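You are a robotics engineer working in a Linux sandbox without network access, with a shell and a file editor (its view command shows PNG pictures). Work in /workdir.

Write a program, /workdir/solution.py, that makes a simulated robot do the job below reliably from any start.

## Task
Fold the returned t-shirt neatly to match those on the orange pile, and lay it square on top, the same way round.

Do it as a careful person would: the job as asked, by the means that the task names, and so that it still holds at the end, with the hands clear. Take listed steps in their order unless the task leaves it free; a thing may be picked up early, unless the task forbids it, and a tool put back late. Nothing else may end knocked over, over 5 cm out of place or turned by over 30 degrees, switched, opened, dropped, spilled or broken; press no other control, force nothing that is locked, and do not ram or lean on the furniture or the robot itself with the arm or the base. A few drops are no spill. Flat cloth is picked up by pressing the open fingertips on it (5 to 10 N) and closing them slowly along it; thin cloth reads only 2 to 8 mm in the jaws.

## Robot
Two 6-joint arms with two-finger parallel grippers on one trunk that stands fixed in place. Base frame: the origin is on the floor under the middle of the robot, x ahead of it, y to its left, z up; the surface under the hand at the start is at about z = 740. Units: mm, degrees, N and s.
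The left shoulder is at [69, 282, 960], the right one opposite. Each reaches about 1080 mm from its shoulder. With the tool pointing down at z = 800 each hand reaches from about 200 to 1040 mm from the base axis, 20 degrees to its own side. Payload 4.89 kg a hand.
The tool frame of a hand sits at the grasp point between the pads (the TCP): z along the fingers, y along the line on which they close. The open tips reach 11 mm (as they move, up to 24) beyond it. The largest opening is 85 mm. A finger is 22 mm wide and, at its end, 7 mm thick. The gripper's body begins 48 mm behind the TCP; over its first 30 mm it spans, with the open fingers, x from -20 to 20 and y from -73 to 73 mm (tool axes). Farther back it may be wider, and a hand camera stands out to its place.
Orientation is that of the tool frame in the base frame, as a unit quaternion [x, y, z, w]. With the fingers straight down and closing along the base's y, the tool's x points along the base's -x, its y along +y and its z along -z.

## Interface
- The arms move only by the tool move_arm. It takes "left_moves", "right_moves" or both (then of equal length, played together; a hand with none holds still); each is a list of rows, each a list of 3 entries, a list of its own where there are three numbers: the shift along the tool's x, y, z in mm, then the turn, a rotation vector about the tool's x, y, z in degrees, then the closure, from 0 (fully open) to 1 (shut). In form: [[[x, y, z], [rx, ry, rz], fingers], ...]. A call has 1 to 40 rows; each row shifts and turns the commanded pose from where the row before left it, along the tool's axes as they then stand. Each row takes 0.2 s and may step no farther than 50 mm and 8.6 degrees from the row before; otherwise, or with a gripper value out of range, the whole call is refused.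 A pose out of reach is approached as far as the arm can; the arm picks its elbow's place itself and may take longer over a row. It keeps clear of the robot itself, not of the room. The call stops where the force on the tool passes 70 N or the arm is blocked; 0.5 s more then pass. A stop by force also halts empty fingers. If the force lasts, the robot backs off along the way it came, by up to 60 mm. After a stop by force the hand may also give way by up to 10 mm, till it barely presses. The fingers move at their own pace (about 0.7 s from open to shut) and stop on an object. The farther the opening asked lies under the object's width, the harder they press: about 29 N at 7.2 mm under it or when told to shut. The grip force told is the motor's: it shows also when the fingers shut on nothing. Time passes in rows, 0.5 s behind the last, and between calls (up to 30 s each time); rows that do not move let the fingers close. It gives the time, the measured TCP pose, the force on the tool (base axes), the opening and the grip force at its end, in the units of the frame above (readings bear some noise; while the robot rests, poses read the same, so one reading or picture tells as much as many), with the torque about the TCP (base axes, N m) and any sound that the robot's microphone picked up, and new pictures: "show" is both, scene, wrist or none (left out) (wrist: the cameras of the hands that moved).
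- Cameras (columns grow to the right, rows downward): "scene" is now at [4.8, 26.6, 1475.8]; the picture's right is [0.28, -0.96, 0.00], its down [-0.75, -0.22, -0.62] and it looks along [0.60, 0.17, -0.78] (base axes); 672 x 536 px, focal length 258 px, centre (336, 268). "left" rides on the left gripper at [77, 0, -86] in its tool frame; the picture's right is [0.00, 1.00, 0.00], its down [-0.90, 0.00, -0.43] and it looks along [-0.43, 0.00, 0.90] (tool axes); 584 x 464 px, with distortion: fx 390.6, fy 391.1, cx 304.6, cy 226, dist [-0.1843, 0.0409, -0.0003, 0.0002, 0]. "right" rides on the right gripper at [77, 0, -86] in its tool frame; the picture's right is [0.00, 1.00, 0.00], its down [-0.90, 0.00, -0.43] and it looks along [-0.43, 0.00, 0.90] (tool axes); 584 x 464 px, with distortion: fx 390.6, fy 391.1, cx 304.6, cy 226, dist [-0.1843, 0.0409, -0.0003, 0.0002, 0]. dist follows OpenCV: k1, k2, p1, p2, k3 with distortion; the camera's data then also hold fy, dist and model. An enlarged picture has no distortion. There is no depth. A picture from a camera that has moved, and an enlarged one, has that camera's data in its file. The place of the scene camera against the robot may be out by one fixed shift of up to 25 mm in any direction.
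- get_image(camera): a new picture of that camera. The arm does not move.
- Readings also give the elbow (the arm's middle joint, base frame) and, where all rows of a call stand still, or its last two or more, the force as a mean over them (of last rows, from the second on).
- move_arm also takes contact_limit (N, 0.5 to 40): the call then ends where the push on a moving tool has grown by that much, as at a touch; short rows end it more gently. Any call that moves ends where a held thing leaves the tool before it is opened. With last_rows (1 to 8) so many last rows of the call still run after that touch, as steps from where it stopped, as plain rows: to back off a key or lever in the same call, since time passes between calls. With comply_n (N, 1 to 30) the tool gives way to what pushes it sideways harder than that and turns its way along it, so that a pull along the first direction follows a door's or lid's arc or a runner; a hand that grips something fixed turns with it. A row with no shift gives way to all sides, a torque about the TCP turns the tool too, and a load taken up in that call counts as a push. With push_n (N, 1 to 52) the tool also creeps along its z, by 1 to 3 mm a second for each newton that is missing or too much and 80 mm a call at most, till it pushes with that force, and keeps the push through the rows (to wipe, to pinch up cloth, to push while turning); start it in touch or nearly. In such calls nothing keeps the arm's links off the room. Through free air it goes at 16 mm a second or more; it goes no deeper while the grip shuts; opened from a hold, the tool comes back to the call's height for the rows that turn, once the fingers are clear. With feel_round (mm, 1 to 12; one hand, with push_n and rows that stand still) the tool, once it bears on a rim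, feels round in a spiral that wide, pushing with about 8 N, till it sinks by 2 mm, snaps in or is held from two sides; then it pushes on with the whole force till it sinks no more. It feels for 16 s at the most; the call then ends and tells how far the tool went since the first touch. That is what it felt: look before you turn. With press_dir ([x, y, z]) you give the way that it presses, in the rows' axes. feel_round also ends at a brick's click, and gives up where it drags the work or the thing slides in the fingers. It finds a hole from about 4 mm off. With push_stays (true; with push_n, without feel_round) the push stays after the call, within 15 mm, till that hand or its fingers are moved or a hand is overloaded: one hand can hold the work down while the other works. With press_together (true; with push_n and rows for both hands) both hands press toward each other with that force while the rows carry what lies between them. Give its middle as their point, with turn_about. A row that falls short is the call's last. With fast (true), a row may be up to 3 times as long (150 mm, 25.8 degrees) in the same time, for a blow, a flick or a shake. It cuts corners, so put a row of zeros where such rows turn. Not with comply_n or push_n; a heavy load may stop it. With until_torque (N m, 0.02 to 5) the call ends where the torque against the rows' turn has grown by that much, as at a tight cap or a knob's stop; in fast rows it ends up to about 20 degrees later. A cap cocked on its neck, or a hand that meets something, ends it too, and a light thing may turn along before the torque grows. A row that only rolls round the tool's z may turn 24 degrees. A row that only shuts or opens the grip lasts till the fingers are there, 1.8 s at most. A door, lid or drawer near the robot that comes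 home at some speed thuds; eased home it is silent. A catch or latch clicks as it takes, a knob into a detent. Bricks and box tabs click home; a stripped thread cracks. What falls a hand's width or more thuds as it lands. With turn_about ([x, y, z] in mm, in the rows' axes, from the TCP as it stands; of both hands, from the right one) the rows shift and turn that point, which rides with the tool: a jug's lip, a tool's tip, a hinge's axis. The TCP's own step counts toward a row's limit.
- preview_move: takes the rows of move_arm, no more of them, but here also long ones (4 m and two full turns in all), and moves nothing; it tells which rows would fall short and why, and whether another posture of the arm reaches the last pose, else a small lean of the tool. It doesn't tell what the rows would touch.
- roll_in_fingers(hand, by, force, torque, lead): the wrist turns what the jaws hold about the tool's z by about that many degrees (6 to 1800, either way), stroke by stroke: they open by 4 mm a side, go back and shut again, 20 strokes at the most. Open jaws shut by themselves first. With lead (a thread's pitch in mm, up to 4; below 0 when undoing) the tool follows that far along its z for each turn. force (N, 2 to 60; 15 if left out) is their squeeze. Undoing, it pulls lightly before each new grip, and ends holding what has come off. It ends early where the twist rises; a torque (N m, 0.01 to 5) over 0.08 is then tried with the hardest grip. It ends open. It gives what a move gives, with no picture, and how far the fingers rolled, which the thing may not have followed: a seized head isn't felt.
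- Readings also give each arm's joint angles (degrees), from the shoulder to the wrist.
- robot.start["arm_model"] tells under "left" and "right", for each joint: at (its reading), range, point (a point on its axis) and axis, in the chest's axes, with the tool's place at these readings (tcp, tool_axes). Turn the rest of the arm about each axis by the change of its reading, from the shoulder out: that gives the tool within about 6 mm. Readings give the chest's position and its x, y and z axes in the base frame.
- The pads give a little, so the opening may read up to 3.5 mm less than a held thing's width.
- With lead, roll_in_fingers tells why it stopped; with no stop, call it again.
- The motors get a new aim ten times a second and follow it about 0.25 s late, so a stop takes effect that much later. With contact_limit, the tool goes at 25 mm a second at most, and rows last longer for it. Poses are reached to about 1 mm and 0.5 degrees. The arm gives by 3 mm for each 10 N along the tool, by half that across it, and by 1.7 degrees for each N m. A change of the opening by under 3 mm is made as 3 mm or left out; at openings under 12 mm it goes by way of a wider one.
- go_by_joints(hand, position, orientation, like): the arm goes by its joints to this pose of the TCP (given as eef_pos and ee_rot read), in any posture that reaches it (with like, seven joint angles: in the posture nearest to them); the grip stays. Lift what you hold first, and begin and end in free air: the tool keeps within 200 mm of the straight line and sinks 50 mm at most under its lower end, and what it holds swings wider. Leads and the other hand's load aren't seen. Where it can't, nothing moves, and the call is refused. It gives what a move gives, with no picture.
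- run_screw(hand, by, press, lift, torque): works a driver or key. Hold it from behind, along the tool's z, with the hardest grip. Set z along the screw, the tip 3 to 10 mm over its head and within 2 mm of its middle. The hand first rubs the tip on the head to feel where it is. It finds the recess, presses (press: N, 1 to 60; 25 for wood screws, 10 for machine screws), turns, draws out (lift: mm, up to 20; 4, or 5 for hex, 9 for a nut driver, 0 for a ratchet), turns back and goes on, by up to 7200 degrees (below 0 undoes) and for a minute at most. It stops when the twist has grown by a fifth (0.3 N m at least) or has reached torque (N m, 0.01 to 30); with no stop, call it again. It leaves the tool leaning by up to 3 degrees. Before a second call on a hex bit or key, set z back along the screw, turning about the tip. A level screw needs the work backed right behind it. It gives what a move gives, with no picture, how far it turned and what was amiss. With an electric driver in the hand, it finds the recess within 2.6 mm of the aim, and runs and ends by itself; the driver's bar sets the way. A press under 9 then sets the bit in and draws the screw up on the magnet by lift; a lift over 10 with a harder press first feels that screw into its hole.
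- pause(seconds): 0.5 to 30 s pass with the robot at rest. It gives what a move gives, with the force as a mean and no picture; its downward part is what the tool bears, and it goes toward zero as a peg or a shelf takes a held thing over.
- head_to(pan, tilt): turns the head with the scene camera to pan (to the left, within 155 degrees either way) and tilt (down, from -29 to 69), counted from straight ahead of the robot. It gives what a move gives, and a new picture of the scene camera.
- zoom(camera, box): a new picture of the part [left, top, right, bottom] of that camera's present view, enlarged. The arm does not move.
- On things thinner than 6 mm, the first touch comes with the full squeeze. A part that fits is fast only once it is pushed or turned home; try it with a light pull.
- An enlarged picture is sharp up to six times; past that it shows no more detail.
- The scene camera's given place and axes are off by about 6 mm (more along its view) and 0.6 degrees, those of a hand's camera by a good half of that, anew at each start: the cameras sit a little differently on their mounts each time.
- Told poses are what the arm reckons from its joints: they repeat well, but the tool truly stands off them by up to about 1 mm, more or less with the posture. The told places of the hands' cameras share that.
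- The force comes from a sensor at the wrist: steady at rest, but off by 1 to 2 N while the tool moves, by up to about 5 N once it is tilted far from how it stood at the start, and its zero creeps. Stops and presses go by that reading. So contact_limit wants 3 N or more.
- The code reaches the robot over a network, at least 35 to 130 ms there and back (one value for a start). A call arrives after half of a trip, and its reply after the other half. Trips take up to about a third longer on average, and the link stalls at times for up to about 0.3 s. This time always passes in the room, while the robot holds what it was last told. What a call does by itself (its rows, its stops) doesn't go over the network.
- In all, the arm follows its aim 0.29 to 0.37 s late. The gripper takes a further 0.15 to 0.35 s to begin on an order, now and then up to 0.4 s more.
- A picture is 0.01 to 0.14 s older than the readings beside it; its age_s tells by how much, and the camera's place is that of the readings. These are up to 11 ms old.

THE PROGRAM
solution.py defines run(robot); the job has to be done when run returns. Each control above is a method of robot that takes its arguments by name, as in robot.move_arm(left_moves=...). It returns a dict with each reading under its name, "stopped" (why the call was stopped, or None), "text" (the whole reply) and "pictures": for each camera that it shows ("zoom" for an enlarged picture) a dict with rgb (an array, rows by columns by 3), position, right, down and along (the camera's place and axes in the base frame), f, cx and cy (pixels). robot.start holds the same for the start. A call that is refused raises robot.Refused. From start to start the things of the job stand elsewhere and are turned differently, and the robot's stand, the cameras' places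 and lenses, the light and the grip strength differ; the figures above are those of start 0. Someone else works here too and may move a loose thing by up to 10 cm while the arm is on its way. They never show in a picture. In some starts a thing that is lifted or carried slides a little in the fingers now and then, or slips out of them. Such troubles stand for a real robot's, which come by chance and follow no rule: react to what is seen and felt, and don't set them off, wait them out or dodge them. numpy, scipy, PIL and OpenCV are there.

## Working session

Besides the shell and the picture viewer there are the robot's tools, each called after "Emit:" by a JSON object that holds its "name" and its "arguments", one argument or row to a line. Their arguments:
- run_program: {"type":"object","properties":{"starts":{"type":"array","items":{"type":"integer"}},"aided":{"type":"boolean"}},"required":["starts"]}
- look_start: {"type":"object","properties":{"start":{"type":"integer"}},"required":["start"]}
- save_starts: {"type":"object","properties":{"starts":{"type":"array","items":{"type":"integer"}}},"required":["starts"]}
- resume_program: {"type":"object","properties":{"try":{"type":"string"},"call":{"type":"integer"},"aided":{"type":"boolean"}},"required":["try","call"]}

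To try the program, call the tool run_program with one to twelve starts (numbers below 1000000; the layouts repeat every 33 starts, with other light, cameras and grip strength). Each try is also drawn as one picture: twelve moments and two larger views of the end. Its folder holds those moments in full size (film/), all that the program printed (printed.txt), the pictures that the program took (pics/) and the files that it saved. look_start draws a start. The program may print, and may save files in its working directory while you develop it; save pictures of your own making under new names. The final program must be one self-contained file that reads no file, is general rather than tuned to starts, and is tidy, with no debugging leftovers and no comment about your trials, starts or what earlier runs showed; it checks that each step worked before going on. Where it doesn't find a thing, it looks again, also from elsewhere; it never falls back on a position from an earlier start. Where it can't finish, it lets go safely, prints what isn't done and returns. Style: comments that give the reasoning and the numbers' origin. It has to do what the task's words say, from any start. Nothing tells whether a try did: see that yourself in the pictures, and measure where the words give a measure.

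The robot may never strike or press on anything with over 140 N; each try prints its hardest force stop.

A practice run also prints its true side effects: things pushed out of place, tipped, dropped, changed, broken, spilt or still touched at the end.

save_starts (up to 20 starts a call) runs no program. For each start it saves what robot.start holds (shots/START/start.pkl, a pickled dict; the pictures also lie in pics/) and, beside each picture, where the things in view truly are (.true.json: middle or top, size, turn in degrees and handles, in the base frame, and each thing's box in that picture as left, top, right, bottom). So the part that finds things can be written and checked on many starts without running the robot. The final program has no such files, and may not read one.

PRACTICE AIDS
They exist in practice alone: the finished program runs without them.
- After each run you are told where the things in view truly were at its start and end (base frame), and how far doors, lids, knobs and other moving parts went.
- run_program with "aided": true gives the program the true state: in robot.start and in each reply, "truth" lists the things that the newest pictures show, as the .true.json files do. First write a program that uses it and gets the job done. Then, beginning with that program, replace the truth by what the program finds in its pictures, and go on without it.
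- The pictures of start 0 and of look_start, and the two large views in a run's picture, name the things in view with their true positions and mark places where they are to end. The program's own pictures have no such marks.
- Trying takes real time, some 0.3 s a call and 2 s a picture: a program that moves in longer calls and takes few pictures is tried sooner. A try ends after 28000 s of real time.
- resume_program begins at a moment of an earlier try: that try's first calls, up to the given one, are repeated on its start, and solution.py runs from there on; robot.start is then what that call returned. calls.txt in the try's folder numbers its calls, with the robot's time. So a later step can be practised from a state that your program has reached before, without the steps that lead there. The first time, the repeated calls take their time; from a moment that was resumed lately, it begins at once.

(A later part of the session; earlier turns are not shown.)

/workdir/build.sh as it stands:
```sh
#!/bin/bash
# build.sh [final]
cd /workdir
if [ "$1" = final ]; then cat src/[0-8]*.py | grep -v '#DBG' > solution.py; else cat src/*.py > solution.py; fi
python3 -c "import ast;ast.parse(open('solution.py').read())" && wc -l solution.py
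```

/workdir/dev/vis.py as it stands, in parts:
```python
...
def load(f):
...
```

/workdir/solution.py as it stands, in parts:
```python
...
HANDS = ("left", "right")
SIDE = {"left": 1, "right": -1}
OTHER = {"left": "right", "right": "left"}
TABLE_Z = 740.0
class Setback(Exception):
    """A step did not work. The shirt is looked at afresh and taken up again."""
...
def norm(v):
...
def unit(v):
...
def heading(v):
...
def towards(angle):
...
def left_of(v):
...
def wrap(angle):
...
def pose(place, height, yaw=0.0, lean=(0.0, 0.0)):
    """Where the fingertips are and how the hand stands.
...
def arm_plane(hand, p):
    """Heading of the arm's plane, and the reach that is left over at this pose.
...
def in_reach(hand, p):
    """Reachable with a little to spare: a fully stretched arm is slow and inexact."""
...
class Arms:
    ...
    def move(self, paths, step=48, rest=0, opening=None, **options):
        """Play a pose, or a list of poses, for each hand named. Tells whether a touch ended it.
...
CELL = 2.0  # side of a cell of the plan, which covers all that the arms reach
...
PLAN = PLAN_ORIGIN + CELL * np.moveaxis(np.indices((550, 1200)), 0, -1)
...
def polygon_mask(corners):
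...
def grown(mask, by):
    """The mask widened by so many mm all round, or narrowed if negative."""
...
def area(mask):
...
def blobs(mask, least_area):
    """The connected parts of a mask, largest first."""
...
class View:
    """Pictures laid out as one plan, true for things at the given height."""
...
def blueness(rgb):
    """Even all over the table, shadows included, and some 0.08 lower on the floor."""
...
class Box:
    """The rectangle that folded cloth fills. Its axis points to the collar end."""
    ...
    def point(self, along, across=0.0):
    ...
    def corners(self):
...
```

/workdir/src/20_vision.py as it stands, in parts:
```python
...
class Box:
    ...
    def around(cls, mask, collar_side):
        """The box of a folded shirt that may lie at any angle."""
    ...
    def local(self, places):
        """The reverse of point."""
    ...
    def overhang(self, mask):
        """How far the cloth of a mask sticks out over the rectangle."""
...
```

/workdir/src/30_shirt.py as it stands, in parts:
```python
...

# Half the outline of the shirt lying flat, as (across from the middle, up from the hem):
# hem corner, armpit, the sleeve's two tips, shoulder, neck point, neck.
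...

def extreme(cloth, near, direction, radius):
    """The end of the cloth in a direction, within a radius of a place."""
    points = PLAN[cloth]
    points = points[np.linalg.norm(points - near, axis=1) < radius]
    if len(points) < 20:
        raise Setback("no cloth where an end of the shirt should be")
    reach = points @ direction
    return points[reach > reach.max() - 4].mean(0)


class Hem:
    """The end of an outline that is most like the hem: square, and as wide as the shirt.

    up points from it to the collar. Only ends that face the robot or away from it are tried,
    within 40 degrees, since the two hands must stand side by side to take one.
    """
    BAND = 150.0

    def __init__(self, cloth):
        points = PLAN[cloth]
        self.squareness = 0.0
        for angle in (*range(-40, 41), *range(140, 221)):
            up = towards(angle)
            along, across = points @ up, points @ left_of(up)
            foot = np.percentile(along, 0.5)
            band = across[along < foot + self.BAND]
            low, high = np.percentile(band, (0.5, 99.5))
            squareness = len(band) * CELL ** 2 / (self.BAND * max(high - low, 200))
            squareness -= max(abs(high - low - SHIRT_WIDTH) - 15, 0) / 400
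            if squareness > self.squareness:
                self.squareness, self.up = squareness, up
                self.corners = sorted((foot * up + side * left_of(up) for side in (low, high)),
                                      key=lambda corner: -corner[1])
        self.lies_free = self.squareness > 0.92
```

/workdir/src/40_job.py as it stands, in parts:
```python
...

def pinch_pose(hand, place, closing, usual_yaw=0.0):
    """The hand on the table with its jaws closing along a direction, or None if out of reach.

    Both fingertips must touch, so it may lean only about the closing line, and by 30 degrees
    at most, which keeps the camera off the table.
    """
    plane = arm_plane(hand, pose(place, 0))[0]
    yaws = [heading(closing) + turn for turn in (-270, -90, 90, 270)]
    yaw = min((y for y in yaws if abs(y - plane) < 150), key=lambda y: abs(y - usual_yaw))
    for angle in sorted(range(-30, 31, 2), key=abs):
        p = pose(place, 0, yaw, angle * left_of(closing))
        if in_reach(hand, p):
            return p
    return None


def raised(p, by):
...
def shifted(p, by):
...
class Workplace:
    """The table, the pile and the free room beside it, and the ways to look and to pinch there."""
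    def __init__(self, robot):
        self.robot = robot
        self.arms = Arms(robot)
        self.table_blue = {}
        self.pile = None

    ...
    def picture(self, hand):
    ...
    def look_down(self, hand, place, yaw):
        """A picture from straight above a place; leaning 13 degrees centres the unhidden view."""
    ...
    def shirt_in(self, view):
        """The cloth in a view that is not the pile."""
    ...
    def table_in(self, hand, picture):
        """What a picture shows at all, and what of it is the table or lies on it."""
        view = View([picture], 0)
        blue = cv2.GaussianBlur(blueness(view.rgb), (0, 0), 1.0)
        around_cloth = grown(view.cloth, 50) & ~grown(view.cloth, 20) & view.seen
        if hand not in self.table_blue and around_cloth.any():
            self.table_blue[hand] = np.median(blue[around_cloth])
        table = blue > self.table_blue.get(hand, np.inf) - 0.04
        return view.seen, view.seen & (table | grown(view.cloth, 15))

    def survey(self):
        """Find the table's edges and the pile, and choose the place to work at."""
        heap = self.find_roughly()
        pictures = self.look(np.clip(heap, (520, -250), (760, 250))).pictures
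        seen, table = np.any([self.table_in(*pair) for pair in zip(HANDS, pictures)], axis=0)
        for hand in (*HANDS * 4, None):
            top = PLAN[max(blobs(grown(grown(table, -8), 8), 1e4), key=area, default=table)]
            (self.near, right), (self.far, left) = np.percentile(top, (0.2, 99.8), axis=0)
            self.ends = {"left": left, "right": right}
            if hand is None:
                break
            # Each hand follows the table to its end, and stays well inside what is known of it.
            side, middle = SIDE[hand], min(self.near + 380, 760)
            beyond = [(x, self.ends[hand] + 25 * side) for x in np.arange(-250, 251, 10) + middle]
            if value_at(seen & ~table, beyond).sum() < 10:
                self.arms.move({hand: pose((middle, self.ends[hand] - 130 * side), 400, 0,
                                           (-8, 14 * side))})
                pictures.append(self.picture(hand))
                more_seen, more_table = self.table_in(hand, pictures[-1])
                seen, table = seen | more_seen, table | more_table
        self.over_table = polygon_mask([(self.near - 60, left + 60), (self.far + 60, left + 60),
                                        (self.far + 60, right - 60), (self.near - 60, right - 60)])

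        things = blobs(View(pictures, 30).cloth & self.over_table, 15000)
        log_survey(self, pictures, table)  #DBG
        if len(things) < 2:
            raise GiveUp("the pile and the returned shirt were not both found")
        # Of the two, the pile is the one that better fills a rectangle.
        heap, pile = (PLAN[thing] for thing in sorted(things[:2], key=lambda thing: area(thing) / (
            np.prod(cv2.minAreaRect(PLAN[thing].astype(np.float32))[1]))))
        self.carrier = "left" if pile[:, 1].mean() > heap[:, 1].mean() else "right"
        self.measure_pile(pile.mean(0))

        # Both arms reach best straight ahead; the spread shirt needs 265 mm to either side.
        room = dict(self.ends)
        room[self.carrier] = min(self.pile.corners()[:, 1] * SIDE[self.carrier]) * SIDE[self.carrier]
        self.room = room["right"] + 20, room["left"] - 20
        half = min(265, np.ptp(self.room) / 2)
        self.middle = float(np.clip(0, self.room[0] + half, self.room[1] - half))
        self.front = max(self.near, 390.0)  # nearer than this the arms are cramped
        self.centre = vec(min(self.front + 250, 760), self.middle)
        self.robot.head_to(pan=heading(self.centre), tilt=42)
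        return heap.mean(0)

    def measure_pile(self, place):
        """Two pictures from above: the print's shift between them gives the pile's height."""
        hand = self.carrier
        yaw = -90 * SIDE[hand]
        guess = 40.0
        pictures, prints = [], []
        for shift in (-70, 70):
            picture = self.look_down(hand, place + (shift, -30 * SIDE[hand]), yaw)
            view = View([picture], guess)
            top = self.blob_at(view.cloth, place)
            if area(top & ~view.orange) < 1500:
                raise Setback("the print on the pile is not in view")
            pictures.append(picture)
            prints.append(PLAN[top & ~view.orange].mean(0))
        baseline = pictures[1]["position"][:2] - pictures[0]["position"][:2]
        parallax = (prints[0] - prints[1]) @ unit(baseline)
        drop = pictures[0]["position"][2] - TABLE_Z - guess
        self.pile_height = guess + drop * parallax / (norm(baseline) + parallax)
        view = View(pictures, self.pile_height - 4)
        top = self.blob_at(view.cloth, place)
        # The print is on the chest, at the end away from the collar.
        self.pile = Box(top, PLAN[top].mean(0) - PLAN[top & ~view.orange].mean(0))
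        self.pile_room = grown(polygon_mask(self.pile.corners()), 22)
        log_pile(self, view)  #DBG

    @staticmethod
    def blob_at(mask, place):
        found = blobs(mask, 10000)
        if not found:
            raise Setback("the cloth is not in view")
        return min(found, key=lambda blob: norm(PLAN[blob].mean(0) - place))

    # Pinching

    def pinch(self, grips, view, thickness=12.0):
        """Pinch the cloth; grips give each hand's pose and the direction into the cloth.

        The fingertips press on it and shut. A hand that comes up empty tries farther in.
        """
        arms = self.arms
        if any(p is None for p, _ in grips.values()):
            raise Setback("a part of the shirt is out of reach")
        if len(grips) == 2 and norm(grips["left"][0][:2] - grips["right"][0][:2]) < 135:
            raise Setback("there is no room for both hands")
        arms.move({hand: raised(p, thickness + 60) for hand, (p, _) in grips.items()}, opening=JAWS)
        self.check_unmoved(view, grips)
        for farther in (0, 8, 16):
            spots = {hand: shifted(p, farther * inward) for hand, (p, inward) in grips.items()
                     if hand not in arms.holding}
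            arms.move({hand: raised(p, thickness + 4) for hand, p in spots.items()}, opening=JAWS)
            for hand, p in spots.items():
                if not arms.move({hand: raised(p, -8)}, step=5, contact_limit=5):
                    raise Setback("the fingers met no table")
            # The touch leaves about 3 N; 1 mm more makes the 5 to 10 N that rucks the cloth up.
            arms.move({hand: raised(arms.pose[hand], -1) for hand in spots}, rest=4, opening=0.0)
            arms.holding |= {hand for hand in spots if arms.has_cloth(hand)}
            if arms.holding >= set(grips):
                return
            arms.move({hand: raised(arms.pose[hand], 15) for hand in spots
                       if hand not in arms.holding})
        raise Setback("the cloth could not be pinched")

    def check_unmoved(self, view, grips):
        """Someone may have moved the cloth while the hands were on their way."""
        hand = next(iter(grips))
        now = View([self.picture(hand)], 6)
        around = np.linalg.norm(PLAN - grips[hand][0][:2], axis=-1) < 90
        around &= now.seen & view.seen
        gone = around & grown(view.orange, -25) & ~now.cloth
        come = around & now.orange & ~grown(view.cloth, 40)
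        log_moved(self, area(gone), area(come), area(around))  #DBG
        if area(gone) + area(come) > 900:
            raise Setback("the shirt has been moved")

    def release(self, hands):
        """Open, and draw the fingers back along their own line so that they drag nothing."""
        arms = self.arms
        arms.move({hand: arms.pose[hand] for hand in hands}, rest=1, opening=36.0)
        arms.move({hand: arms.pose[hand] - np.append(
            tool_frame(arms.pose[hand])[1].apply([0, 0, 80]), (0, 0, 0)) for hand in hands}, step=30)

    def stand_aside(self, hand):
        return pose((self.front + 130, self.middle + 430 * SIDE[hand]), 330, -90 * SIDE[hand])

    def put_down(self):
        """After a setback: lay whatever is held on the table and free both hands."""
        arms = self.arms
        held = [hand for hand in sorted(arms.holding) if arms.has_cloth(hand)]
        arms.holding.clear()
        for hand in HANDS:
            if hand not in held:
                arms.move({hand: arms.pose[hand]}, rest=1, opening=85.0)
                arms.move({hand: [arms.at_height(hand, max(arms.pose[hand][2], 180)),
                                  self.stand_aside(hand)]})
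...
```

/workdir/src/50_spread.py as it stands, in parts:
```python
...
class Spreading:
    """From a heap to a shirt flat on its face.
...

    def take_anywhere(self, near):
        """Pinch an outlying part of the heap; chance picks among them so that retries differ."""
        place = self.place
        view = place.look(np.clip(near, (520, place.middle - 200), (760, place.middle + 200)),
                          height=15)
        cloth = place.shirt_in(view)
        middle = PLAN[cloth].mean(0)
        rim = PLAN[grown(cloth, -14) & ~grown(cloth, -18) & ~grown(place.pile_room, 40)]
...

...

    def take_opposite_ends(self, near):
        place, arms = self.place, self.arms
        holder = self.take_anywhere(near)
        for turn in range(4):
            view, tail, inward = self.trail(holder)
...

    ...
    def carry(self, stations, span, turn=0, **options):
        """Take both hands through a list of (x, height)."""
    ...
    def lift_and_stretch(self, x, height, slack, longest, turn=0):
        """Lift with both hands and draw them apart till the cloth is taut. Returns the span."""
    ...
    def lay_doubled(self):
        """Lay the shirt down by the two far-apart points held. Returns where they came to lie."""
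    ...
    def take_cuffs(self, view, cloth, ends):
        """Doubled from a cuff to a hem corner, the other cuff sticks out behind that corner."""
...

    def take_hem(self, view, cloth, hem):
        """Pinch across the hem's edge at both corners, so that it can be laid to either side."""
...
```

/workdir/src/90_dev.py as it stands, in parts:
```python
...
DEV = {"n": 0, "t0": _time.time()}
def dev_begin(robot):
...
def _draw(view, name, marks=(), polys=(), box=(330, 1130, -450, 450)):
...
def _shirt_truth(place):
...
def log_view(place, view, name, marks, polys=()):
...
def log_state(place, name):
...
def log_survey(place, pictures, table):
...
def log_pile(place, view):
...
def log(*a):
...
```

```bash
cd /workdir; cp -r src dev/src_014; python3 - <<'P'
import re
def sub(path, old, new):
    s=open(path).read(); assert s.count(old)==1,(path,old,s.count(old)); open(path,'w').write(s.replace(old,new))

# ---- shirt
s=open('src/30_shirt.py').read()
i=s.index('# Half the outline'); j=s.index('def extreme')
s=s[:i]+'''# The shirt as measured lying flat; heights up the shirt count from the hem.
SHIRT_LENGTH = 428.0
SHIRT_WIDTH = 315.0
ARMPITS = 250.0


'''+s[j:]
s=s.replace('''Only ends that face the robot or away from it are tried,
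    within 40 degrees, since the two hands must stand side by side to take one.''','''Only ends that face the robot within 40 degrees are tried,
    since the two hands must stand side by side to take one.''').replace('(*range(-40, 41), *range(140, 221))','range(-40, 41)')
s+='''

class Body(Box):
    """The shirt lying at full length, open or with its sides folded in."""

    def __init__(self, cloth, up):
        super().__init__(cloth, up, straight=ARMPITS - 35)
        # The shoulders slope by 30 degrees, so within 15 of the axis a neck point is the end.
        top = self.point(0, self.length)
        self.neck = np.array([extreme(cloth, top, towards(heading(self.axis) + turn), 150)
                              for turn in (15, -15)])

    def check(self, width, slack, name):
        """Tucks and pleats show as a wrong size, or as a neck that is narrow or askew."""
        across, up = self.local(self.neck)
        log(name, "L %.0f W %.0f (%.0f) dir %.1f fill %.2f" % (self.length, self.width, width, heading(self.axis), self.fill), "neck", across.round(), up.round(), "foot", self.foot.round())  #DBG
        if (abs(self.length - SHIRT_LENGTH) > 20 or abs(self.width - width) > slack
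                or not 80 < np.ptp(across) < 140 or np.ptp(up) > 25):
            raise Setback(f"{name} does not lie true")
'''
open('src/30_shirt.py','w').write(s)

# ---- job
sub('src/40_job.py','''def pinch_pose(hand, place, closing, usual_yaw=0.0):''','''def pinch_pose(hand, place, closing, usual_yaw=0.0, usual_lean=0.0):''')
sub('src/40_job.py','''sorted(range(-30, 31, 2), key=abs):''','''sorted(range(-30, 31, 2), key=lambda angle: abs(angle - usual_lean)):''')
sub('src/40_job.py','self.table_blue = {}','self.table_colour = {}')
sub('src/40_job.py','''        blue = cv2.GaussianBlur(blueness(view.rgb), (0, 0), 1.0)
        around_cloth = grown(view.cloth, 50) & ~grown(view.cloth, 20) & view.seen
        if hand not in self.table_blue and around_cloth.any():
            self.table_blue[hand] = np.median(blue[around_cloth])
        table = blue > self.table_blue.get(hand, np.inf) - 0.04
        return''','''        rgb = cv2.GaussianBlur(view.rgb, (0, 0), 1.0)
        around_cloth = grown(view.cloth, 50) & ~grown(view.cloth, 20) & view.seen
        if hand not in self.table_colour and around_cloth.any():
            self.table_colour[hand] = np.median(rgb[around_cloth], axis=0)
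        # The floor is less blue than the table, and the robot's own base is much darker.
        colour = self.table_colour.get(hand, np.full(3, np.inf))
        table = (rgb.sum(-1) > 0.62 * colour.sum()) & (blueness(rgb) > blueness(colour) - 0.04)
        return''')
sub('src/40_job.py','grown(grown(table, -8), 8)','grown(grown(table, -16), 16)')
s=open('src/40_job.py').read()
i=s.index('        things = blobs(View(pictures, 30)'); j=s.index('        # Both arms reach best')
s=s[:i]+'''        things = [PLAN[thing].mean(0)
                  for thing in blobs(View(pictures, 30).cloth & self.over_table, 8000)[:2]]
        log_survey(self, pictures, table)  #DBG
        if len(things) < 2:
            raise Setback("the pile and the returned shirt were not both found")
        things.sort(key=lambda thing: norm(thing - heap))
        for heap, pile in (things, things[::-1]):
            self.carrier = "left" if pile[1] > heap[1] else "right"
            if self.measure_pile(pile):
                break
        else:
            raise Setback("no pile of folded shirts was found")

'''+s[j:]
s=s.replace('        return heap.mean(0)\n','        return heap\n')
i=s.index('    def measure_pile'); j=s.index('    @staticmethod\n    def blob_at')
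s=s[:i]+'''    def look_at_stack(self, place, height):
        """Two pictures of folded cloth from above, and the height that they give for its print.

        The height is None if there is no print. It comes from the print's shift between them.
        """
        hand = self.carrier
        pictures, prints = [], []
        for shift in (-70, 70):
            pictures.append(self.look_down(hand, place + (shift, -30 * SIDE[hand]),
                                           -90 * SIDE[hand]))
            view = View(pictures[-1:], height)
            prints.append(PLAN[self.blob_at(view.cloth, place) & ~view.orange])
        if min(map(len, prints)) * CELL ** 2 < 1500:
            return pictures, None
        baseline = pictures[1]["position"][:2] - pictures[0]["position"][:2]
        parallax = (prints[0].mean(0) - prints[1].mean(0)) @ unit(baseline)
        drop = pictures[0]["position"][2] - TABLE_Z - height
        return pictures, height + drop * parallax / (norm(baseline) + parallax)

    def measure_pile(self, place):
        """Measure the pile, if there is one about this place: a rectangle with a print on it."""
        for _ in range(2):
            pictures, height = self.look_at_stack(place, 40)
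            view = View(pictures, (height or 40) - 4)
            top = self.blob_at(view.cloth, place)
            off_centre, place = norm(PLAN[top].mean(0) - place), PLAN[top].mean(0)
            if off_centre < 45:
                break
        if height is None:
            return False
        # The print is on the chest, at the end away from the collar.
        self.pile_print = PLAN[top & ~view.orange].mean(0)
        self.pile = Box.around(top, place - self.pile_print)
        self.pile_height = height
        self.pile_room = grown(polygon_mask(self.pile.corners()), 22)
        log_pile(self, view)  #DBG
        return self.pile.fill > 0.85

'''+s[j:]
open('src/40_job.py','w').write(s)

# ---- spread
sub('src/50_spread.py','''    def take_opposite_ends(self, near):
        place, arms = self.place, self.arms
        holder = self.take_anywhere(near)
''','''    def take_opposite_ends(self, holder):
        place, arms = self.place, self.arms
''')
sub('src/50_spread.py','''    def take_anywhere(self, near):
        """Pinch an outlying part of the heap; chance picks among them so that retries differ."""
        place = self.place
        view = place.look(np.clip(near, (520, place.middle - 200), (760, place.middle + 200)),
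                          height=15)
        cloth = place.shirt_in(view)
''','''    def take_anywhere(self, view, cloth):
        """Pinch an outlying part of the heap; chance picks among them so that retries differ."""
        place = self.place
''')
s=open('src/50_spread.py').read()
i=s.index('    def take_hem')
s=s[:i]+'''    @staticmethod
    def hem_grip(hand, cloth, hem, corner):
        """A pinch across the hem's edge, just inside its left or right corner."""
        guess = hem.corners[HANDS.index(corner)]
        inward = -SIDE[corner] * left_of(hem.up)
        # The fingers need the edge where they come down, which a tucked corner changes.
        side = extreme(cloth, guess + 35 * hem.up + 10 * inward, -inward, 32) @ inward
        line = cloth & (abs(PLAN @ inward - side - 15) < 9)
        spot = extreme(line, guess, -hem.up, 80) + 5 * hem.up
        return pinch_pose(hand, spot, hem.up, -90 * SIDE[hand]), hem.up

    def free_hem(self, holder):
        """From one hand's hold anywhere to a lay with the hem free."""
        place = self.place
        self.take_opposite_ends(holder)
        for turn in range(2):
            ends = self.lay_doubled()
            view = place.look(place.centre)
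            cloth = place.shirt_in(view)
            hem = Hem(cloth)
            log("squareness %.2f" % hem.squareness)  #DBG
            if hem.lies_free:
                return view, cloth, hem
            if turn == 0:
                self.take_cuffs(view, cloth, ends)
        log_view(place, view, "nohem", [])  #DBG
        raise Setback("the hem corners did not come free")

    def lay_by_hem(self, view, cloth, hem):
        """Hang the shirt by its hem corners and draw it onto the table, the hem toward the robot."""
        place = self.place
        grips = {hand: self.hem_grip(hand, cloth, hem, hand) for hand in HANDS}
        log_view(place, view, "hem", [p[:2] for p, _ in grips.values() if p is not None])  #DBG
        place.pinch(grips, view, thickness=15)
        top = SHIRT_LENGTH + 15
        span = self.lift_and_stretch(place.front + 130, top, 265, 320, turn=90) - 12
        end = place.front + 55
        # Some 50 mm of sliding draws the collar end straight; the arms reach to x = 1050 up there.
        start = min(end + top + 50, 1050)
        if dev_option("prelay", True):
            # On lifting, the sleeves sag to the side that was underneath, and would be tucked in
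            # when that side goes down again. Laying it the other way first bends them back.
            self.carry([(start - 440, top)], span, 90, rest=1)
            self.carry([(start - 110, 150)], span, 90, step=40)
        self.carry([(start, top)], span, 90, rest=1)
        self.carry([(end + 70, 55), (end, 10)], span, 90, step=40)
        place.release(HANDS)
        view = place.look(place.centre)
        cloth = place.shirt_in(view)
        log_view(place, view, "flat", [])  #DBG
        return view, cloth

    def spread(self, near, trust_hem):
        """Returns the view and the mask of the shirt lying open on its face."""
        place = self.place
        view = place.look(np.clip(near, (520, place.middle - 200), (760, place.middle + 200)),
                          height=8)
        cloth = place.shirt_in(view)
        hem = Hem(cloth)
        if not (trust_hem and hem.lies_free):
            view, cloth, hem = self.free_hem(self.take_anywhere(view, cloth))
        view, cloth = self.lay_by_hem(view, cloth, hem)
        if shows_print(view, cloth):
            # Each hand keeps to one side of the shirt all through, so the hands change sides
            # if one begins anew with the other's corner.
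            hand = "right" if place.middle < 0 else "left"
            self.arms.move({OTHER[hand]: place.stand_aside(OTHER[hand])})
            place.pinch({hand: self.hem_grip(hand, cloth, Hem(cloth), OTHER[hand])}, view)
            view, cloth = self.lay_by_hem(*self.free_hem(hand))
        if shows_print(view, cloth):
            raise Setback("the shirt lies on its back")
        return view, cloth

'''
open('src/50_spread.py','w').write(s)
sub('src/30_shirt.py','''class Hem:''','''def shows_print(view, cloth):
    """The print is the only part of the shirt that is not orange; it covers about 5000 mm2."""
    return area(cloth & ~view.orange) > 1500


class Hem:''')
P
cat > src/60_fold.py <<'P'

# ---------------------------------------------------------------- folding

class Folding:
    """Folds the shirt that lies on its face: both sides in, then the hem up to the shoulders."""

    def __init__(self, place):
        self.place = place
        self.arms = place.arms

    def turn_over(self, ends, rise, lean, height):
        """Carry the held edge over to the end places and let it go there.

        The arc is only rise times as high as a half circle, so that the cloth rolls over without
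        pulling at what lies. The fingers end pointing back, so that the edge falls out flat.
        """
        paths = {}
        for hand, end in ends.items():
            start = self.arms.pose[hand]
            chord = end - start[:2]
            paths[hand] = [start + pose(chord * (1 - np.cos(np.pi * t)) / 2,
                                        (height - start[2]) * t
                                        + rise * norm(chord) / 2 * np.sin(np.pi * t),
                                        0, -unit(chord) * lean * t)
                           for t in np.linspace(0, 1, 11)[1:]]
        self.arms.move(paths, step=36)
        self.place.release(HANDS)

    def look(self, name):
        view = self.place.look(self.place.centre, height=10)
        log_view(self.place, view, name, [])  #DBG
        log_state(self.place, name)  #DBG
        return view, self.place.shirt_in(view)

    def fold_side(self, side, view, cloth, body, hem_middle):
        """Fold one side in by its hem corner and its sleeve, parallel to the middle line."""
        outward = SIDE[side] * left_of(unit(body.neck.mean(0) - hem_middle))
        corner = extreme(cloth, body.point(SIDE[side] * body.width / 2, 20), outward, 16)
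        sleeve = extreme(cloth, hem_middle + 320 * body.axis + 200 * outward, outward, 75)
        spots = [corner - 6 * outward, sleeve - 10 * outward]
        line = self.place.pile.width / 2 + dev_option("line", 8)
        ends = [spot - 2 * ((spot - hem_middle) @ outward - line) * outward for spot in spots]
        # The sleeve is the farther of the two; it goes to the arm that has more reach to spare.
        far = max(HANDS, key=lambda hand: min(
            arm_plane(hand, pose(spots[1], 0))[1] + 40 * (hand == side),
            arm_plane(hand, pose(ends[1], 0, 0, 15 * outward))[1] + 40 * (hand == side)))
        hands = OTHER[far], far
        log("side", side, "far", far, np.round(spots).tolist(), np.round(ends).tolist())  #DBG
        self.place.pinch({hand: (pinch_pose(hand, spot, outward), -outward)
                          for hand, spot in zip(hands, spots)}, view)
        self.turn_over(dict(zip(hands, ends)), rise=0.6, lean=35, height=16)

    def fold_hem(self, view, cloth, strip):
        """Fold the hem up to where the shoulders meet the strip's sides."""
        place, arms = self.place, self.arms
        grips = {}
        for hand in HANDS:
            line = cloth & (abs(strip.local(PLAN)[0] - 69 * SIDE[hand]) < 9)
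            edge = strip.local(extreme(line, strip.foot, -strip.axis, 120))[1]
            # So close together, the hands lean apart to leave room for their wrists.
            grips[hand] = pinch_pose(hand, strip.point(69 * SIDE[hand], edge + 4), strip.axis,
                                     -90 * SIDE[hand], -12 * SIDE[hand]), strip.axis
        place.pinch(grips, view, thickness=25)
        # The cloth gathered in the jaws unfolds some 35 mm beyond them when it is let go.
        landing = 2 * (strip.length - place.pile.length) - dev_option("land", 50)
        ends = {hand: strip.point(69 * SIDE[hand], landing) for hand in HANDS}
        # Leaning back, the hands reach less far; drawing the strip nearer first makes up for it.
        most = min(strip.foot[0] - 330, strip.foot[0] + 150 - place.near)
        pull = next((pull for pull in np.arange(30, most, 10) if all(
            in_reach(hand, pose(end - pull * strip.axis, 20, 0, -40 * strip.axis))
            for hand, end in ends.items())), most)
        log("hem fold pull", round(pull), "landing", round(landing))  #DBG
        arms.move({hand: raised(shifted(arms.pose[hand], -pull * strip.axis), 12)
                   for hand in HANDS}, step=25)
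        self.turn_over({hand: end - pull * strip.axis for hand, end in ends.items()},
                       rise=0.75, lean=40, height=26)

    def fold(self, view, cloth):
        """Returns the view and the box of the packet, which lies on its face."""
        pile = self.place.pile
        body = Body(cloth, Hem(cloth).up)
        body.check(SHIRT_WIDTH, 15, "the open shirt")
        half = body.width / 2
        self.fold_side("left", view, cloth, body, body.foot)

        view, cloth = self.look("half")
        body = Body(cloth, body.axis)
        body.check(half + pile.width / 2, 25, "the first fold")
        self.fold_side("right", view, cloth, body, body.point(half - body.width / 2, 0))

        view, cloth = self.look("strip")
        strip = Body(cloth, body.axis)
        strip.check(pile.width, 25, "the second fold")
        self.fold_hem(view, cloth, strip)

        view, cloth = self.look("packet")
        packet = Box(cloth, strip.axis)
        log("packet L %.0f W %.0f fill %.2f overhang %.0f dir %.1f" % (packet.length, packet.width, packet.fill, packet.overhang(cloth), heading(packet.axis)))  #DBG
        return view, packet

P
cat > src/70_stack.py <<'P'

# ---------------------------------------------------------------- onto the pile

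class Stacking:
    """Carries the packet by the middle of its fold, which is stiff enough to keep its width."""

    def __init__(self, place):
        self.place = place
        self.arms = place.arms

    def lift(self, view, packet):
        place, hand = self.place, self.place.carrier
        self.arms.move({OTHER[hand]: place.stand_aside(OTHER[hand])})
        p = pinch_pose(hand, packet.point(0, 10), packet.axis, -90 * SIDE[hand])
        place.pinch({hand: (p, packet.axis)}, view, thickness=40)
        # Rising over the packet peels it off the table without a swing.
        self.arms.move({hand: [pose(packet.point(0, 55), 130, p[3]),
                               pose(packet.point(0, 110), place.pile_height + 280, p[3])]}, step=32)

    def lay(self, turn):
        """Turn the hanging packet, and draw it onto the pile from the collar end to the foot."""
        place, arms, hand, pile = self.place, self.arms, self.place.carrier, self.place.pile
        top = place.pile_height
        plane = arm_plane(hand, pose(pile.centre, top))[0]
        yaw = plane + wrap(arms.pose[hand][3] + turn - plane)
        start = pile.point(0, pile.length + dev_option("drag", 40))
        arms.move({hand: pose(start, top + pile.length + 30, yaw)}, step=36, rest=3)
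        log_scene(place)  #DBG
        # The fold unrolls some 22 mm beyond the fingertips when it is let go.
        end = pile.point(0, 22)
        # Beyond the table's end there may be a fence: the wrist, 264 mm back, stays inside it.
        lean = next((lean for lean in range(50, 0, -2) if SIDE[hand] * (
            place.ends[hand] - end[1] + 264 * np.sin(np.radians(lean)) * pile.axis[1]) > 40), 0)
        arms.move({hand: [pose(pile.point(0, 130), top + 115, yaw, 0.5 * lean * pile.axis),
                          pose(pile.point(0, 60), top + 45, yaw, 0.9 * lean * pile.axis),
                          pose(end, top + 16, yaw, lean * pile.axis)]}, step=25)
        place.release([hand])

    def inspect(self):
        place, pile = self.place, self.place.pile
        pictures, height = place.look_at_stack(pile.centre, place.pile_height + 30)
        view = View(pictures, (height or place.pile_height + 30) - 8)
        top = place.blob_at(view.cloth, pile.centre)
        box = Box(top, pile.axis)
        log_stack(place, view, top, box, height)  #DBG

    def stack(self, view, packet):
        self.lift(view, packet)
        self.lay(heading(self.place.pile.axis) - heading(packet.axis) + 180)
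        self.inspect()

P
cat > src/80_run.py <<'P'

def run(robot):
    dev_begin(robot)  #DBG
    place = Workplace(robot)
    if dev_resume(place): return  #DBG
    near = place.survey()
    dev_save(place)  #DBG
    spreading = Spreading(place)
    for attempt in range(3):
        try:
            view, cloth = spreading.spread(near, trust_hem=attempt % 2 == 1)
            view, packet = Folding(place).fold(view, cloth)
            if not place.measure_pile(place.pile.centre):
                raise Setback("the pile is not in view")
            Stacking(place).stack(view, packet)
            return
        except Setback as setback:
            log("SETBACK", setback); print("SETBACK", setback)
            place.put_down()
            near = place.centre

P
python3 - <<'P'
s=open('/workdir/src/90_dev.py').read()
s+='''
import os as _os, json as _json
def _start():
    m = re.search(r"start(\\d+)", _os.getcwd()); return int(m[1]) if m else -1
def dev_option(name, default):
    v = OPTIONS.get(name, default)
    if isinstance(v, dict): v = v.get(_start(), v.get("else", default))
    log("option", name, v)
    return v
def dev_save(place):
    with open("place.pkl", "wb") as f: _pickle.dump({k: (v.__dict__ if isinstance(v, Box) else v) for k, v in place.__dict__.items() if k not in ("robot", "arms")}, f)
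def dev_resume(place):
    if place.robot.start["time"] < 1: return False
    import glob as _glob
    d = _pickle.load(open(_glob.glob("/workdir/runs/%s_start%d/place.pkl" % (OPTIONS["from"], _start()))[0], "rb"))
    place.__dict__.update(d); place.pile = Box.__new__(Box); place.pile.__dict__.update(d["pile"])
    dev_save(place)
    try: resumed(place)
    except Setback as s: log("SETBACK", s); print("SETBACK", s)
    return True
def log_stack(place, view, top, box, height):
    pile = place.pile
    pr = PLAN[top & ~view.orange]
    log("stack h %s L %.0f W %.0f fill %.2f turn %.1f" % (height and round(height - place.pile_height), box.length, box.width, box.fill, wrap(heading(box.axis) - heading(pile.axis))), "foot", np.round(pile.local(box.foot)), "overhang %.0f" % pile.overhang(top), "print", len(pr) * 4, np.round(np.subtract(pile.local(pr.mean(0)), pile.local(place.pile_print))) if len(pr) else "")
    c = pile.centre
    _draw(view, "stack", polys=[(pile.corners(), (0, 255, 0))], box=(c[0] - 200, c[0] + 200, c[1] - 200, c[1] + 200))
    with open("v%02d_stack.pkl" % DEV["n"], "wb") as f: _pickle.dump(dict(pictures=view.pictures, pile=pile.__dict__, h=place.pile_height), f)
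    log_state(place, "stack")
    t = _shirt_truth(place)
    if t: log("truth corners", np.round(np.transpose(pile.local(np.array(t["corners"])[:, :2]))).tolist(), "neck", np.round(pile.local(np.array(t["neck"][:2]))), "top", t["top_z"] - 782)
    hand = place.carrier
    place.arms.move({hand: pose(c + (-60, -170 * SIDE[hand]), 150, 90 * SIDE[hand], (12, 38 * SIDE[hand]))})
    p = place.picture(hand); DEV["n"] += 1
    cv2.imwrite("v%02d_side.jpg" % DEV["n"], p["rgb"][::-1, ::-1, ::-1])
def log_scene(place):
    pass
'''
open('/workdir/src/90_dev.py','w').write(s)
P
cat > src/95_opt.py <<'P'
OPTIONS = {"from": "015", "prelay": {0: False, 2: False, 9: False, 14: False, 22: False, 30: False, "else": True}}
def resumed(place):
    pass
P
./build.sh; python3 -m pyflakes solution.py 2>/dev/null | head
```

```text
1182 solution.py
```

Emit:
{"name": "run_program", "arguments": {
  "starts": [0,1,2,4,9,10,12,14,17,22,27,30],
  "aided": true
}}

```text
start 0: the program ran to its end; ended at 374 s after 201 calls; force stops 0; side effects: none; picture: runs/015_start0/film.png
truly, at the start (base frame, mm): returned t-shirt middle [566.0, 115.0, 762.0], its own corners (two of the hem, then the upper outer ends) [[526.0, 138.0, 741.0], [559.0, 101.0, 762.0], [488.0, 187.0, 743.0], [530.0, 43.0, 741.0]], the middle of its top edge [672.0, 186.0, 744.0], 24% lying open
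truly, at the end (base frame, mm): returned t-shirt middle [711.0, -433.0, 802.0], its own corners (two of the hem, then the upper outer ends) [[727.0, -372.0, 786.0], [832.0, -440.0, 777.0], [824.0, -388.0, 753.0], [681.0, -403.0, 807.0]], the middle of its top edge [773.0, -391.0, 783.0], 28% lying open; folded orange t-shirt middle [703.0, -441.0, 771.0], turned -58.0 degrees; folded orange t-shirt middle [709.0, -436.0, 750.0], turned -61.0 degrees

start 1: the program ran to its end; ended at 279 s after 148 calls; force stops 0; side effects: none; picture: runs/015_start1/film.png
truly, at the start (base frame, mm): returned t-shirt middle [812.0, 62.0, 762.0], its own corners (two of the hem, then the upper outer ends) [[766.0, 68.0, 741.0], [810.0, 46.0, 762.0], [712.0, 100.0, 743.0], [804.0, -18.0, 741.0]], the middle of its top edge [883.0, 167.0, 744.0], 24% lying open
truly, at the end (base frame, mm): returned t-shirt middle [842.0, -588.0, 800.0], its own corners (two of the hem, then the upper outer ends) [[899.0, -565.0, 785.0], [895.0, -625.0, 797.0], [884.0, -583.0, 797.0], [868.0, -605.0, 800.0]], the middle of its top edge [950.0, -565.0, 765.0], 24% lying open; folded orange t-shirt middle [833.0, -590.0, 771.0], turned -78.0 degrees; folded orange t-shirt middle [844.0, -578.0, 750.0], turned -81.0 degrees

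start 2: the program ran to its end; ended at 475 s after 247 calls; force stops 0; side effects: none; picture: runs/015_start2/film.png
truly, at the start (base frame, mm): returned t-shirt middle [757.0, 44.0, 762.0], its own corners (two of the hem, then the upper outer ends) [[719.0, 72.0, 741.0], [747.0, 31.0, 762.0], [687.0, 125.0, 743.0], [711.0, -23.0, 741.0]], the middle of its top edge [870.0, 102.0, 744.0], 24% lying open; folded orange t-shirt middle [779.0, -575.0, 771.0], turned -80.0 degrees; folded orange t-shirt middle [790.0, -563.0, 750.0], turned -83.0 degrees
truly, at the end (base frame, mm): returned t-shirt middle [777.0, -569.0, 799.0], its own corners (two of the hem, then the upper outer ends) [[849.0, -529.0, 785.0], [841.0, -592.0, 794.0], [792.0, -549.0, 800.0], [797.0, -563.0, 795.0]], the middle of its top edge [896.0, -559.0, 781.0], 25% lying open; folded orange t-shirt middle [777.0, -576.0, 771.0], turned -80.0 degrees; folded orange t-shirt middle [788.0, -564.0, 750.0], turned -83.0 degrees
SETBACK the second fold does not lie true

start 4: the program ran to its end; ended at 366 s after 192 calls; force stops 0; side effects: none; picture: runs/015_start4/film.png
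truly, at the start (base frame, mm): returned t-shirt middle [667.0, -37.0, 762.0], its own corners (two of the hem, then the upper outer ends) [[622.0, -29.0, 741.0], [664.0, -53.0, 762.0], [570.0, 6.0, 743.0], [655.0, -117.0, 741.0]], the middle of its top edge [745.0, 63.0, 744.0], 24% lying open
truly, at the end (base frame, mm): returned t-shirt middle [721.0, -600.0, 800.0], its own corners (two of the hem, then the upper outer ends) [[774.0, -539.0, 796.0], [801.0, -621.0, 801.0], [741.0, -545.0, 812.0], [765.0, -641.0, 801.0]], the middle of its top edge [789.0, -546.0, 787.0], 24% lying open; folded orange t-shirt middle [717.0, -608.0, 771.0], turned -67.0 degrees; folded orange t-shirt middle [725.0, -600.0, 750.0], turned -69.0 degrees
SETBACK the hem corners did not come free

start 9: the program ran to its end; ended at 270 s after 146 calls; force stops 0; side effects: none; picture: runs/015_start9/film.png
truly, at the start (base frame, mm): returned t-shirt middle [567.0, -223.0, 762.0], its own corners (two of the hem, then the upper outer ends) [[521.0, -218.0, 741.0], [565.0, -239.0, 762.0], [466.0, -187.0, 743.0], [561.0, -304.0, 741.0]], the middle of its top edge [637.0, -117.0, 744.0], 24% lying open
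truly, at the end (base frame, mm): returned t-shirt middle [584.0, -905.0, 801.0], its own corners (two of the hem, then the upper outer ends) [[633.0, -865.0, 785.0], [657.0, -931.0, 796.0], [616.0, -915.0, 808.0], [583.0, -902.0, 802.0]], the middle of its top edge [696.0, -864.0, 772.0], 24% lying open; folded orange t-shirt middle [580.0, -899.0, 771.0], turned -63.0 degrees; folded orange t-shirt middle [587.0, -895.0, 750.0], turned -65.0 degrees

start 10: the program ran to its end; ended at 289 s after 148 calls; force stops 0; side effects: none; picture: runs/015_start10/film.png
truly, at the start (base frame, mm): returned t-shirt middle [684.0, -24.0, 762.0], its own corners (two of the hem, then the upper outer ends) [[640.0, -10.0, 741.0], [679.0, -39.0, 762.0], [593.0, 31.0, 743.0], [662.0, -102.0, 741.0]], the middle of its top edge [773.0, 66.0, 744.0], 24% lying open
truly, at the end (base frame, mm): returned t-shirt middle [605.0, -671.0, 800.0], its own corners (two of the hem, then the upper outer ends) [[706.0, -675.0, 790.0], [658.0, -707.0, 789.0], [633.0, -693.0, 811.0], [607.0, -733.0, 801.0]], the middle of its top edge [711.0, -723.0, 784.0], 25% lying open; folded orange t-shirt middle [603.0, -672.0, 771.0], turned -112.0 degrees; folded orange t-shirt middle [612.0, -668.0, 750.0], turned -115.0 degrees

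start 12: the program ran to its end; ended at 614 s after 323 calls; force stops 0; side effects: none; picture: runs/015_start12/film.png
truly, at the start (base frame, mm): returned t-shirt middle [844.0, -78.0, 762.0], its own corners (two of the hem, then the upper outer ends) [[885.0, -99.0, 741.0], [851.0, -64.0, 762.0], [925.0, -147.0, 743.0], [878.0, -4.0, 741.0]], the middle of its top edge [741.0, -152.0, 744.0], 24% lying open
truly, at the end (base frame, mm): returned t-shirt middle [719.0, 560.0, 797.0], its own corners (two of the hem, then the upper outer ends) [[661.0, 558.0, 785.0], [662.0, 611.0, 791.0], [683.0, 513.0, 802.0], [633.0, 468.0, 752.0]], the middle of its top edge [613.0, 570.0, 767.0], 29% lying open; folded orange t-shirt middle [738.0, 567.0, 771.0], turned 102.0 degrees; folded orange t-shirt middle [727.0, 554.0, 750.0], turned 99.0 degrees
SETBACK the hem corners did not come free
SETBACK the hem corners did not come free

start 14: the program ran to its end; ended at 274 s after 146 calls; force stops 0; side effects: none; picture: runs/015_start14/film.png
truly, at the start (base frame, mm): returned t-shirt middle [710.0, -101.0, 762.0], its own corners (two of the hem, then the upper outer ends) [[680.0, -67.0, 741.0], [698.0, -112.0, 762.0], [660.0, -7.0, 743.0], [652.0, -157.0, 741.0]], the middle of its top edge [833.0, -69.0, 744.0], 24% lying open
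truly, at the end (base frame, mm): returned t-shirt middle [755.0, -695.0, 799.0], its own corners (two of the hem, then the upper outer ends) [[796.0, -626.0, 787.0], [823.0, -675.0, 800.0], [786.0, -704.0, 794.0], [790.0, -721.0, 791.0]], the middle of its top edge [846.0, -628.0, 793.0], 25% lying open; folded orange t-shirt middle [761.0, -697.0, 771.0], turned -57.0 degrees; folded orange t-shirt middle [766.0, -692.0, 750.0], turned -60.0 degrees

start 17: the program ran to its end; ended at 272 s after 148 calls; force stops 0; side effects: none; picture: runs/015_start17/film.png
truly, at the start (base frame, mm): returned t-shirt middle [548.0, -36.0, 762.0], its own corners (two of the hem, then the upper outer ends) [[504.0, -22.0, 741.0], [543.0, -51.0, 762.0], [455.0, 18.0, 743.0], [527.0, -114.0, 741.0]], the middle of its top edge [635.0, 56.0, 744.0], 24% lying open
truly, at the end (base frame, mm): returned t-shirt middle [551.0, -687.0, 806.0], its own corners (two of the hem, then the upper outer ends) [[596.0, -627.0, 788.0], [622.0, -672.0, 785.0], [615.0, -664.0, 809.0], [580.0, -707.0, 809.0]], the middle of its top edge [617.0, -652.0, 785.0], 21% lying open; folded orange t-shirt middle [556.0, -692.0, 771.0], turned -60.0 degrees; folded orange t-shirt middle [561.0, -687.0, 750.0], turned -62.0 degrees

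start 22: the program ran to its end; ended at 489 s after 249 calls; force stops 0; side effects: none; picture: runs/015_start22/film.png
truly, at the start (base frame, mm): returned t-shirt middle [724.0, -138.0, 762.0], its own corners (two of the hem, then the upper outer ends) [[681.0, -123.0, 741.0], [719.0, -153.0, 762.0], [634.0, -80.0, 743.0], [700.0, -215.0, 741.0]], the middle of its top edge [816.0, -50.0, 744.0], 24% lying open; folded orange t-shirt middle [670.0, -655.0, 771.0], turned -98.0 degrees; folded orange t-shirt middle [679.0, -659.0, 750.0], turned -101.0 degrees
truly, at the end (base frame, mm): returned t-shirt middle [669.0, -644.0, 800.0], its own corners (two of the hem, then the upper outer ends) [[746.0, -614.0, 785.0], [718.0, -686.0, 797.0], [689.0, -666.0, 816.0], [681.0, -653.0, 799.0]], the middle of its top edge [788.0, -677.0, 778.0], 25% lying open; folded orange t-shirt middle [666.0, -655.0, 771.0], turned -98.0 degrees; folded orange t-shirt middle [676.0, -658.0, 750.0], turned -101.0 degrees
SETBACK the hem corners did not come free
SETBACK the hem corners did not come free

start 27: the program ran to its end; ended at 285 s after 158 calls; force stops 0; side effects: none; picture: runs/015_start27/film.png
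truly, at the start (base frame, mm): returned t-shirt middle [660.0, -48.0, 762.0], its own corners (two of the hem, then the upper outer ends) [[617.0, -32.0, 741.0], [655.0, -63.0, 762.0], [570.0, 10.0, 743.0], [636.0, -125.0, 741.0]], the middle of its top edge [752.0, 40.0, 744.0], 24% lying open
truly, at the end (base frame, mm): returned t-shirt middle [567.0, -696.0, 799.0], its own corners (two of the hem, then the upper outer ends) [[595.0, -607.0, 784.0], [652.0, -698.0, 784.0], [611.0, -642.0, 805.0], [604.0, -726.0, 800.0]], the middle of its top edge [668.0, -653.0, 778.0], 25% lying open; folded orange t-shirt middle [561.0, -704.0, 771.0], turned -66.0 degrees; folded orange t-shirt middle [570.0, -697.0, 750.0], turned -69.0 degrees
SETBACK the open shirt does not lie true

start 30: the program ran to its end; ended at 361 s after 192 calls; force stops 0; side effects: none; picture: runs/015_start30/film.png
truly, at the start (base frame, mm): returned t-shirt middle [710.0, 68.0, 762.0], its own corners (two of the hem, then the upper outer ends) [[675.0, 99.0, 741.0], [699.0, 56.0, 762.0], [649.0, 156.0, 743.0], [658.0, 6.0, 741.0]], the middle of its top edge [828.0, 115.0, 744.0], 24% lying open; folded orange t-shirt middle [647.0, -480.0, 771.0], turned -84.0 degrees
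truly, at the end (base frame, mm): returned t-shirt middle [648.0, -477.0, 799.0], its own corners (two of the hem, then the upper outer ends) [[713.0, -447.0, 788.0], [712.0, -488.0, 788.0], [681.0, -433.0, 817.0], [659.0, -455.0, 789.0]], the middle of its top edge [767.0, -485.0, 797.0], 25% lying open; folded orange t-shirt middle [644.0, -480.0, 771.0], turned -84.0 degrees; folded orange t-shirt middle [656.0, -472.0, 750.0], turned -87.0 degrees
SETBACK the hem corners did not come free
```

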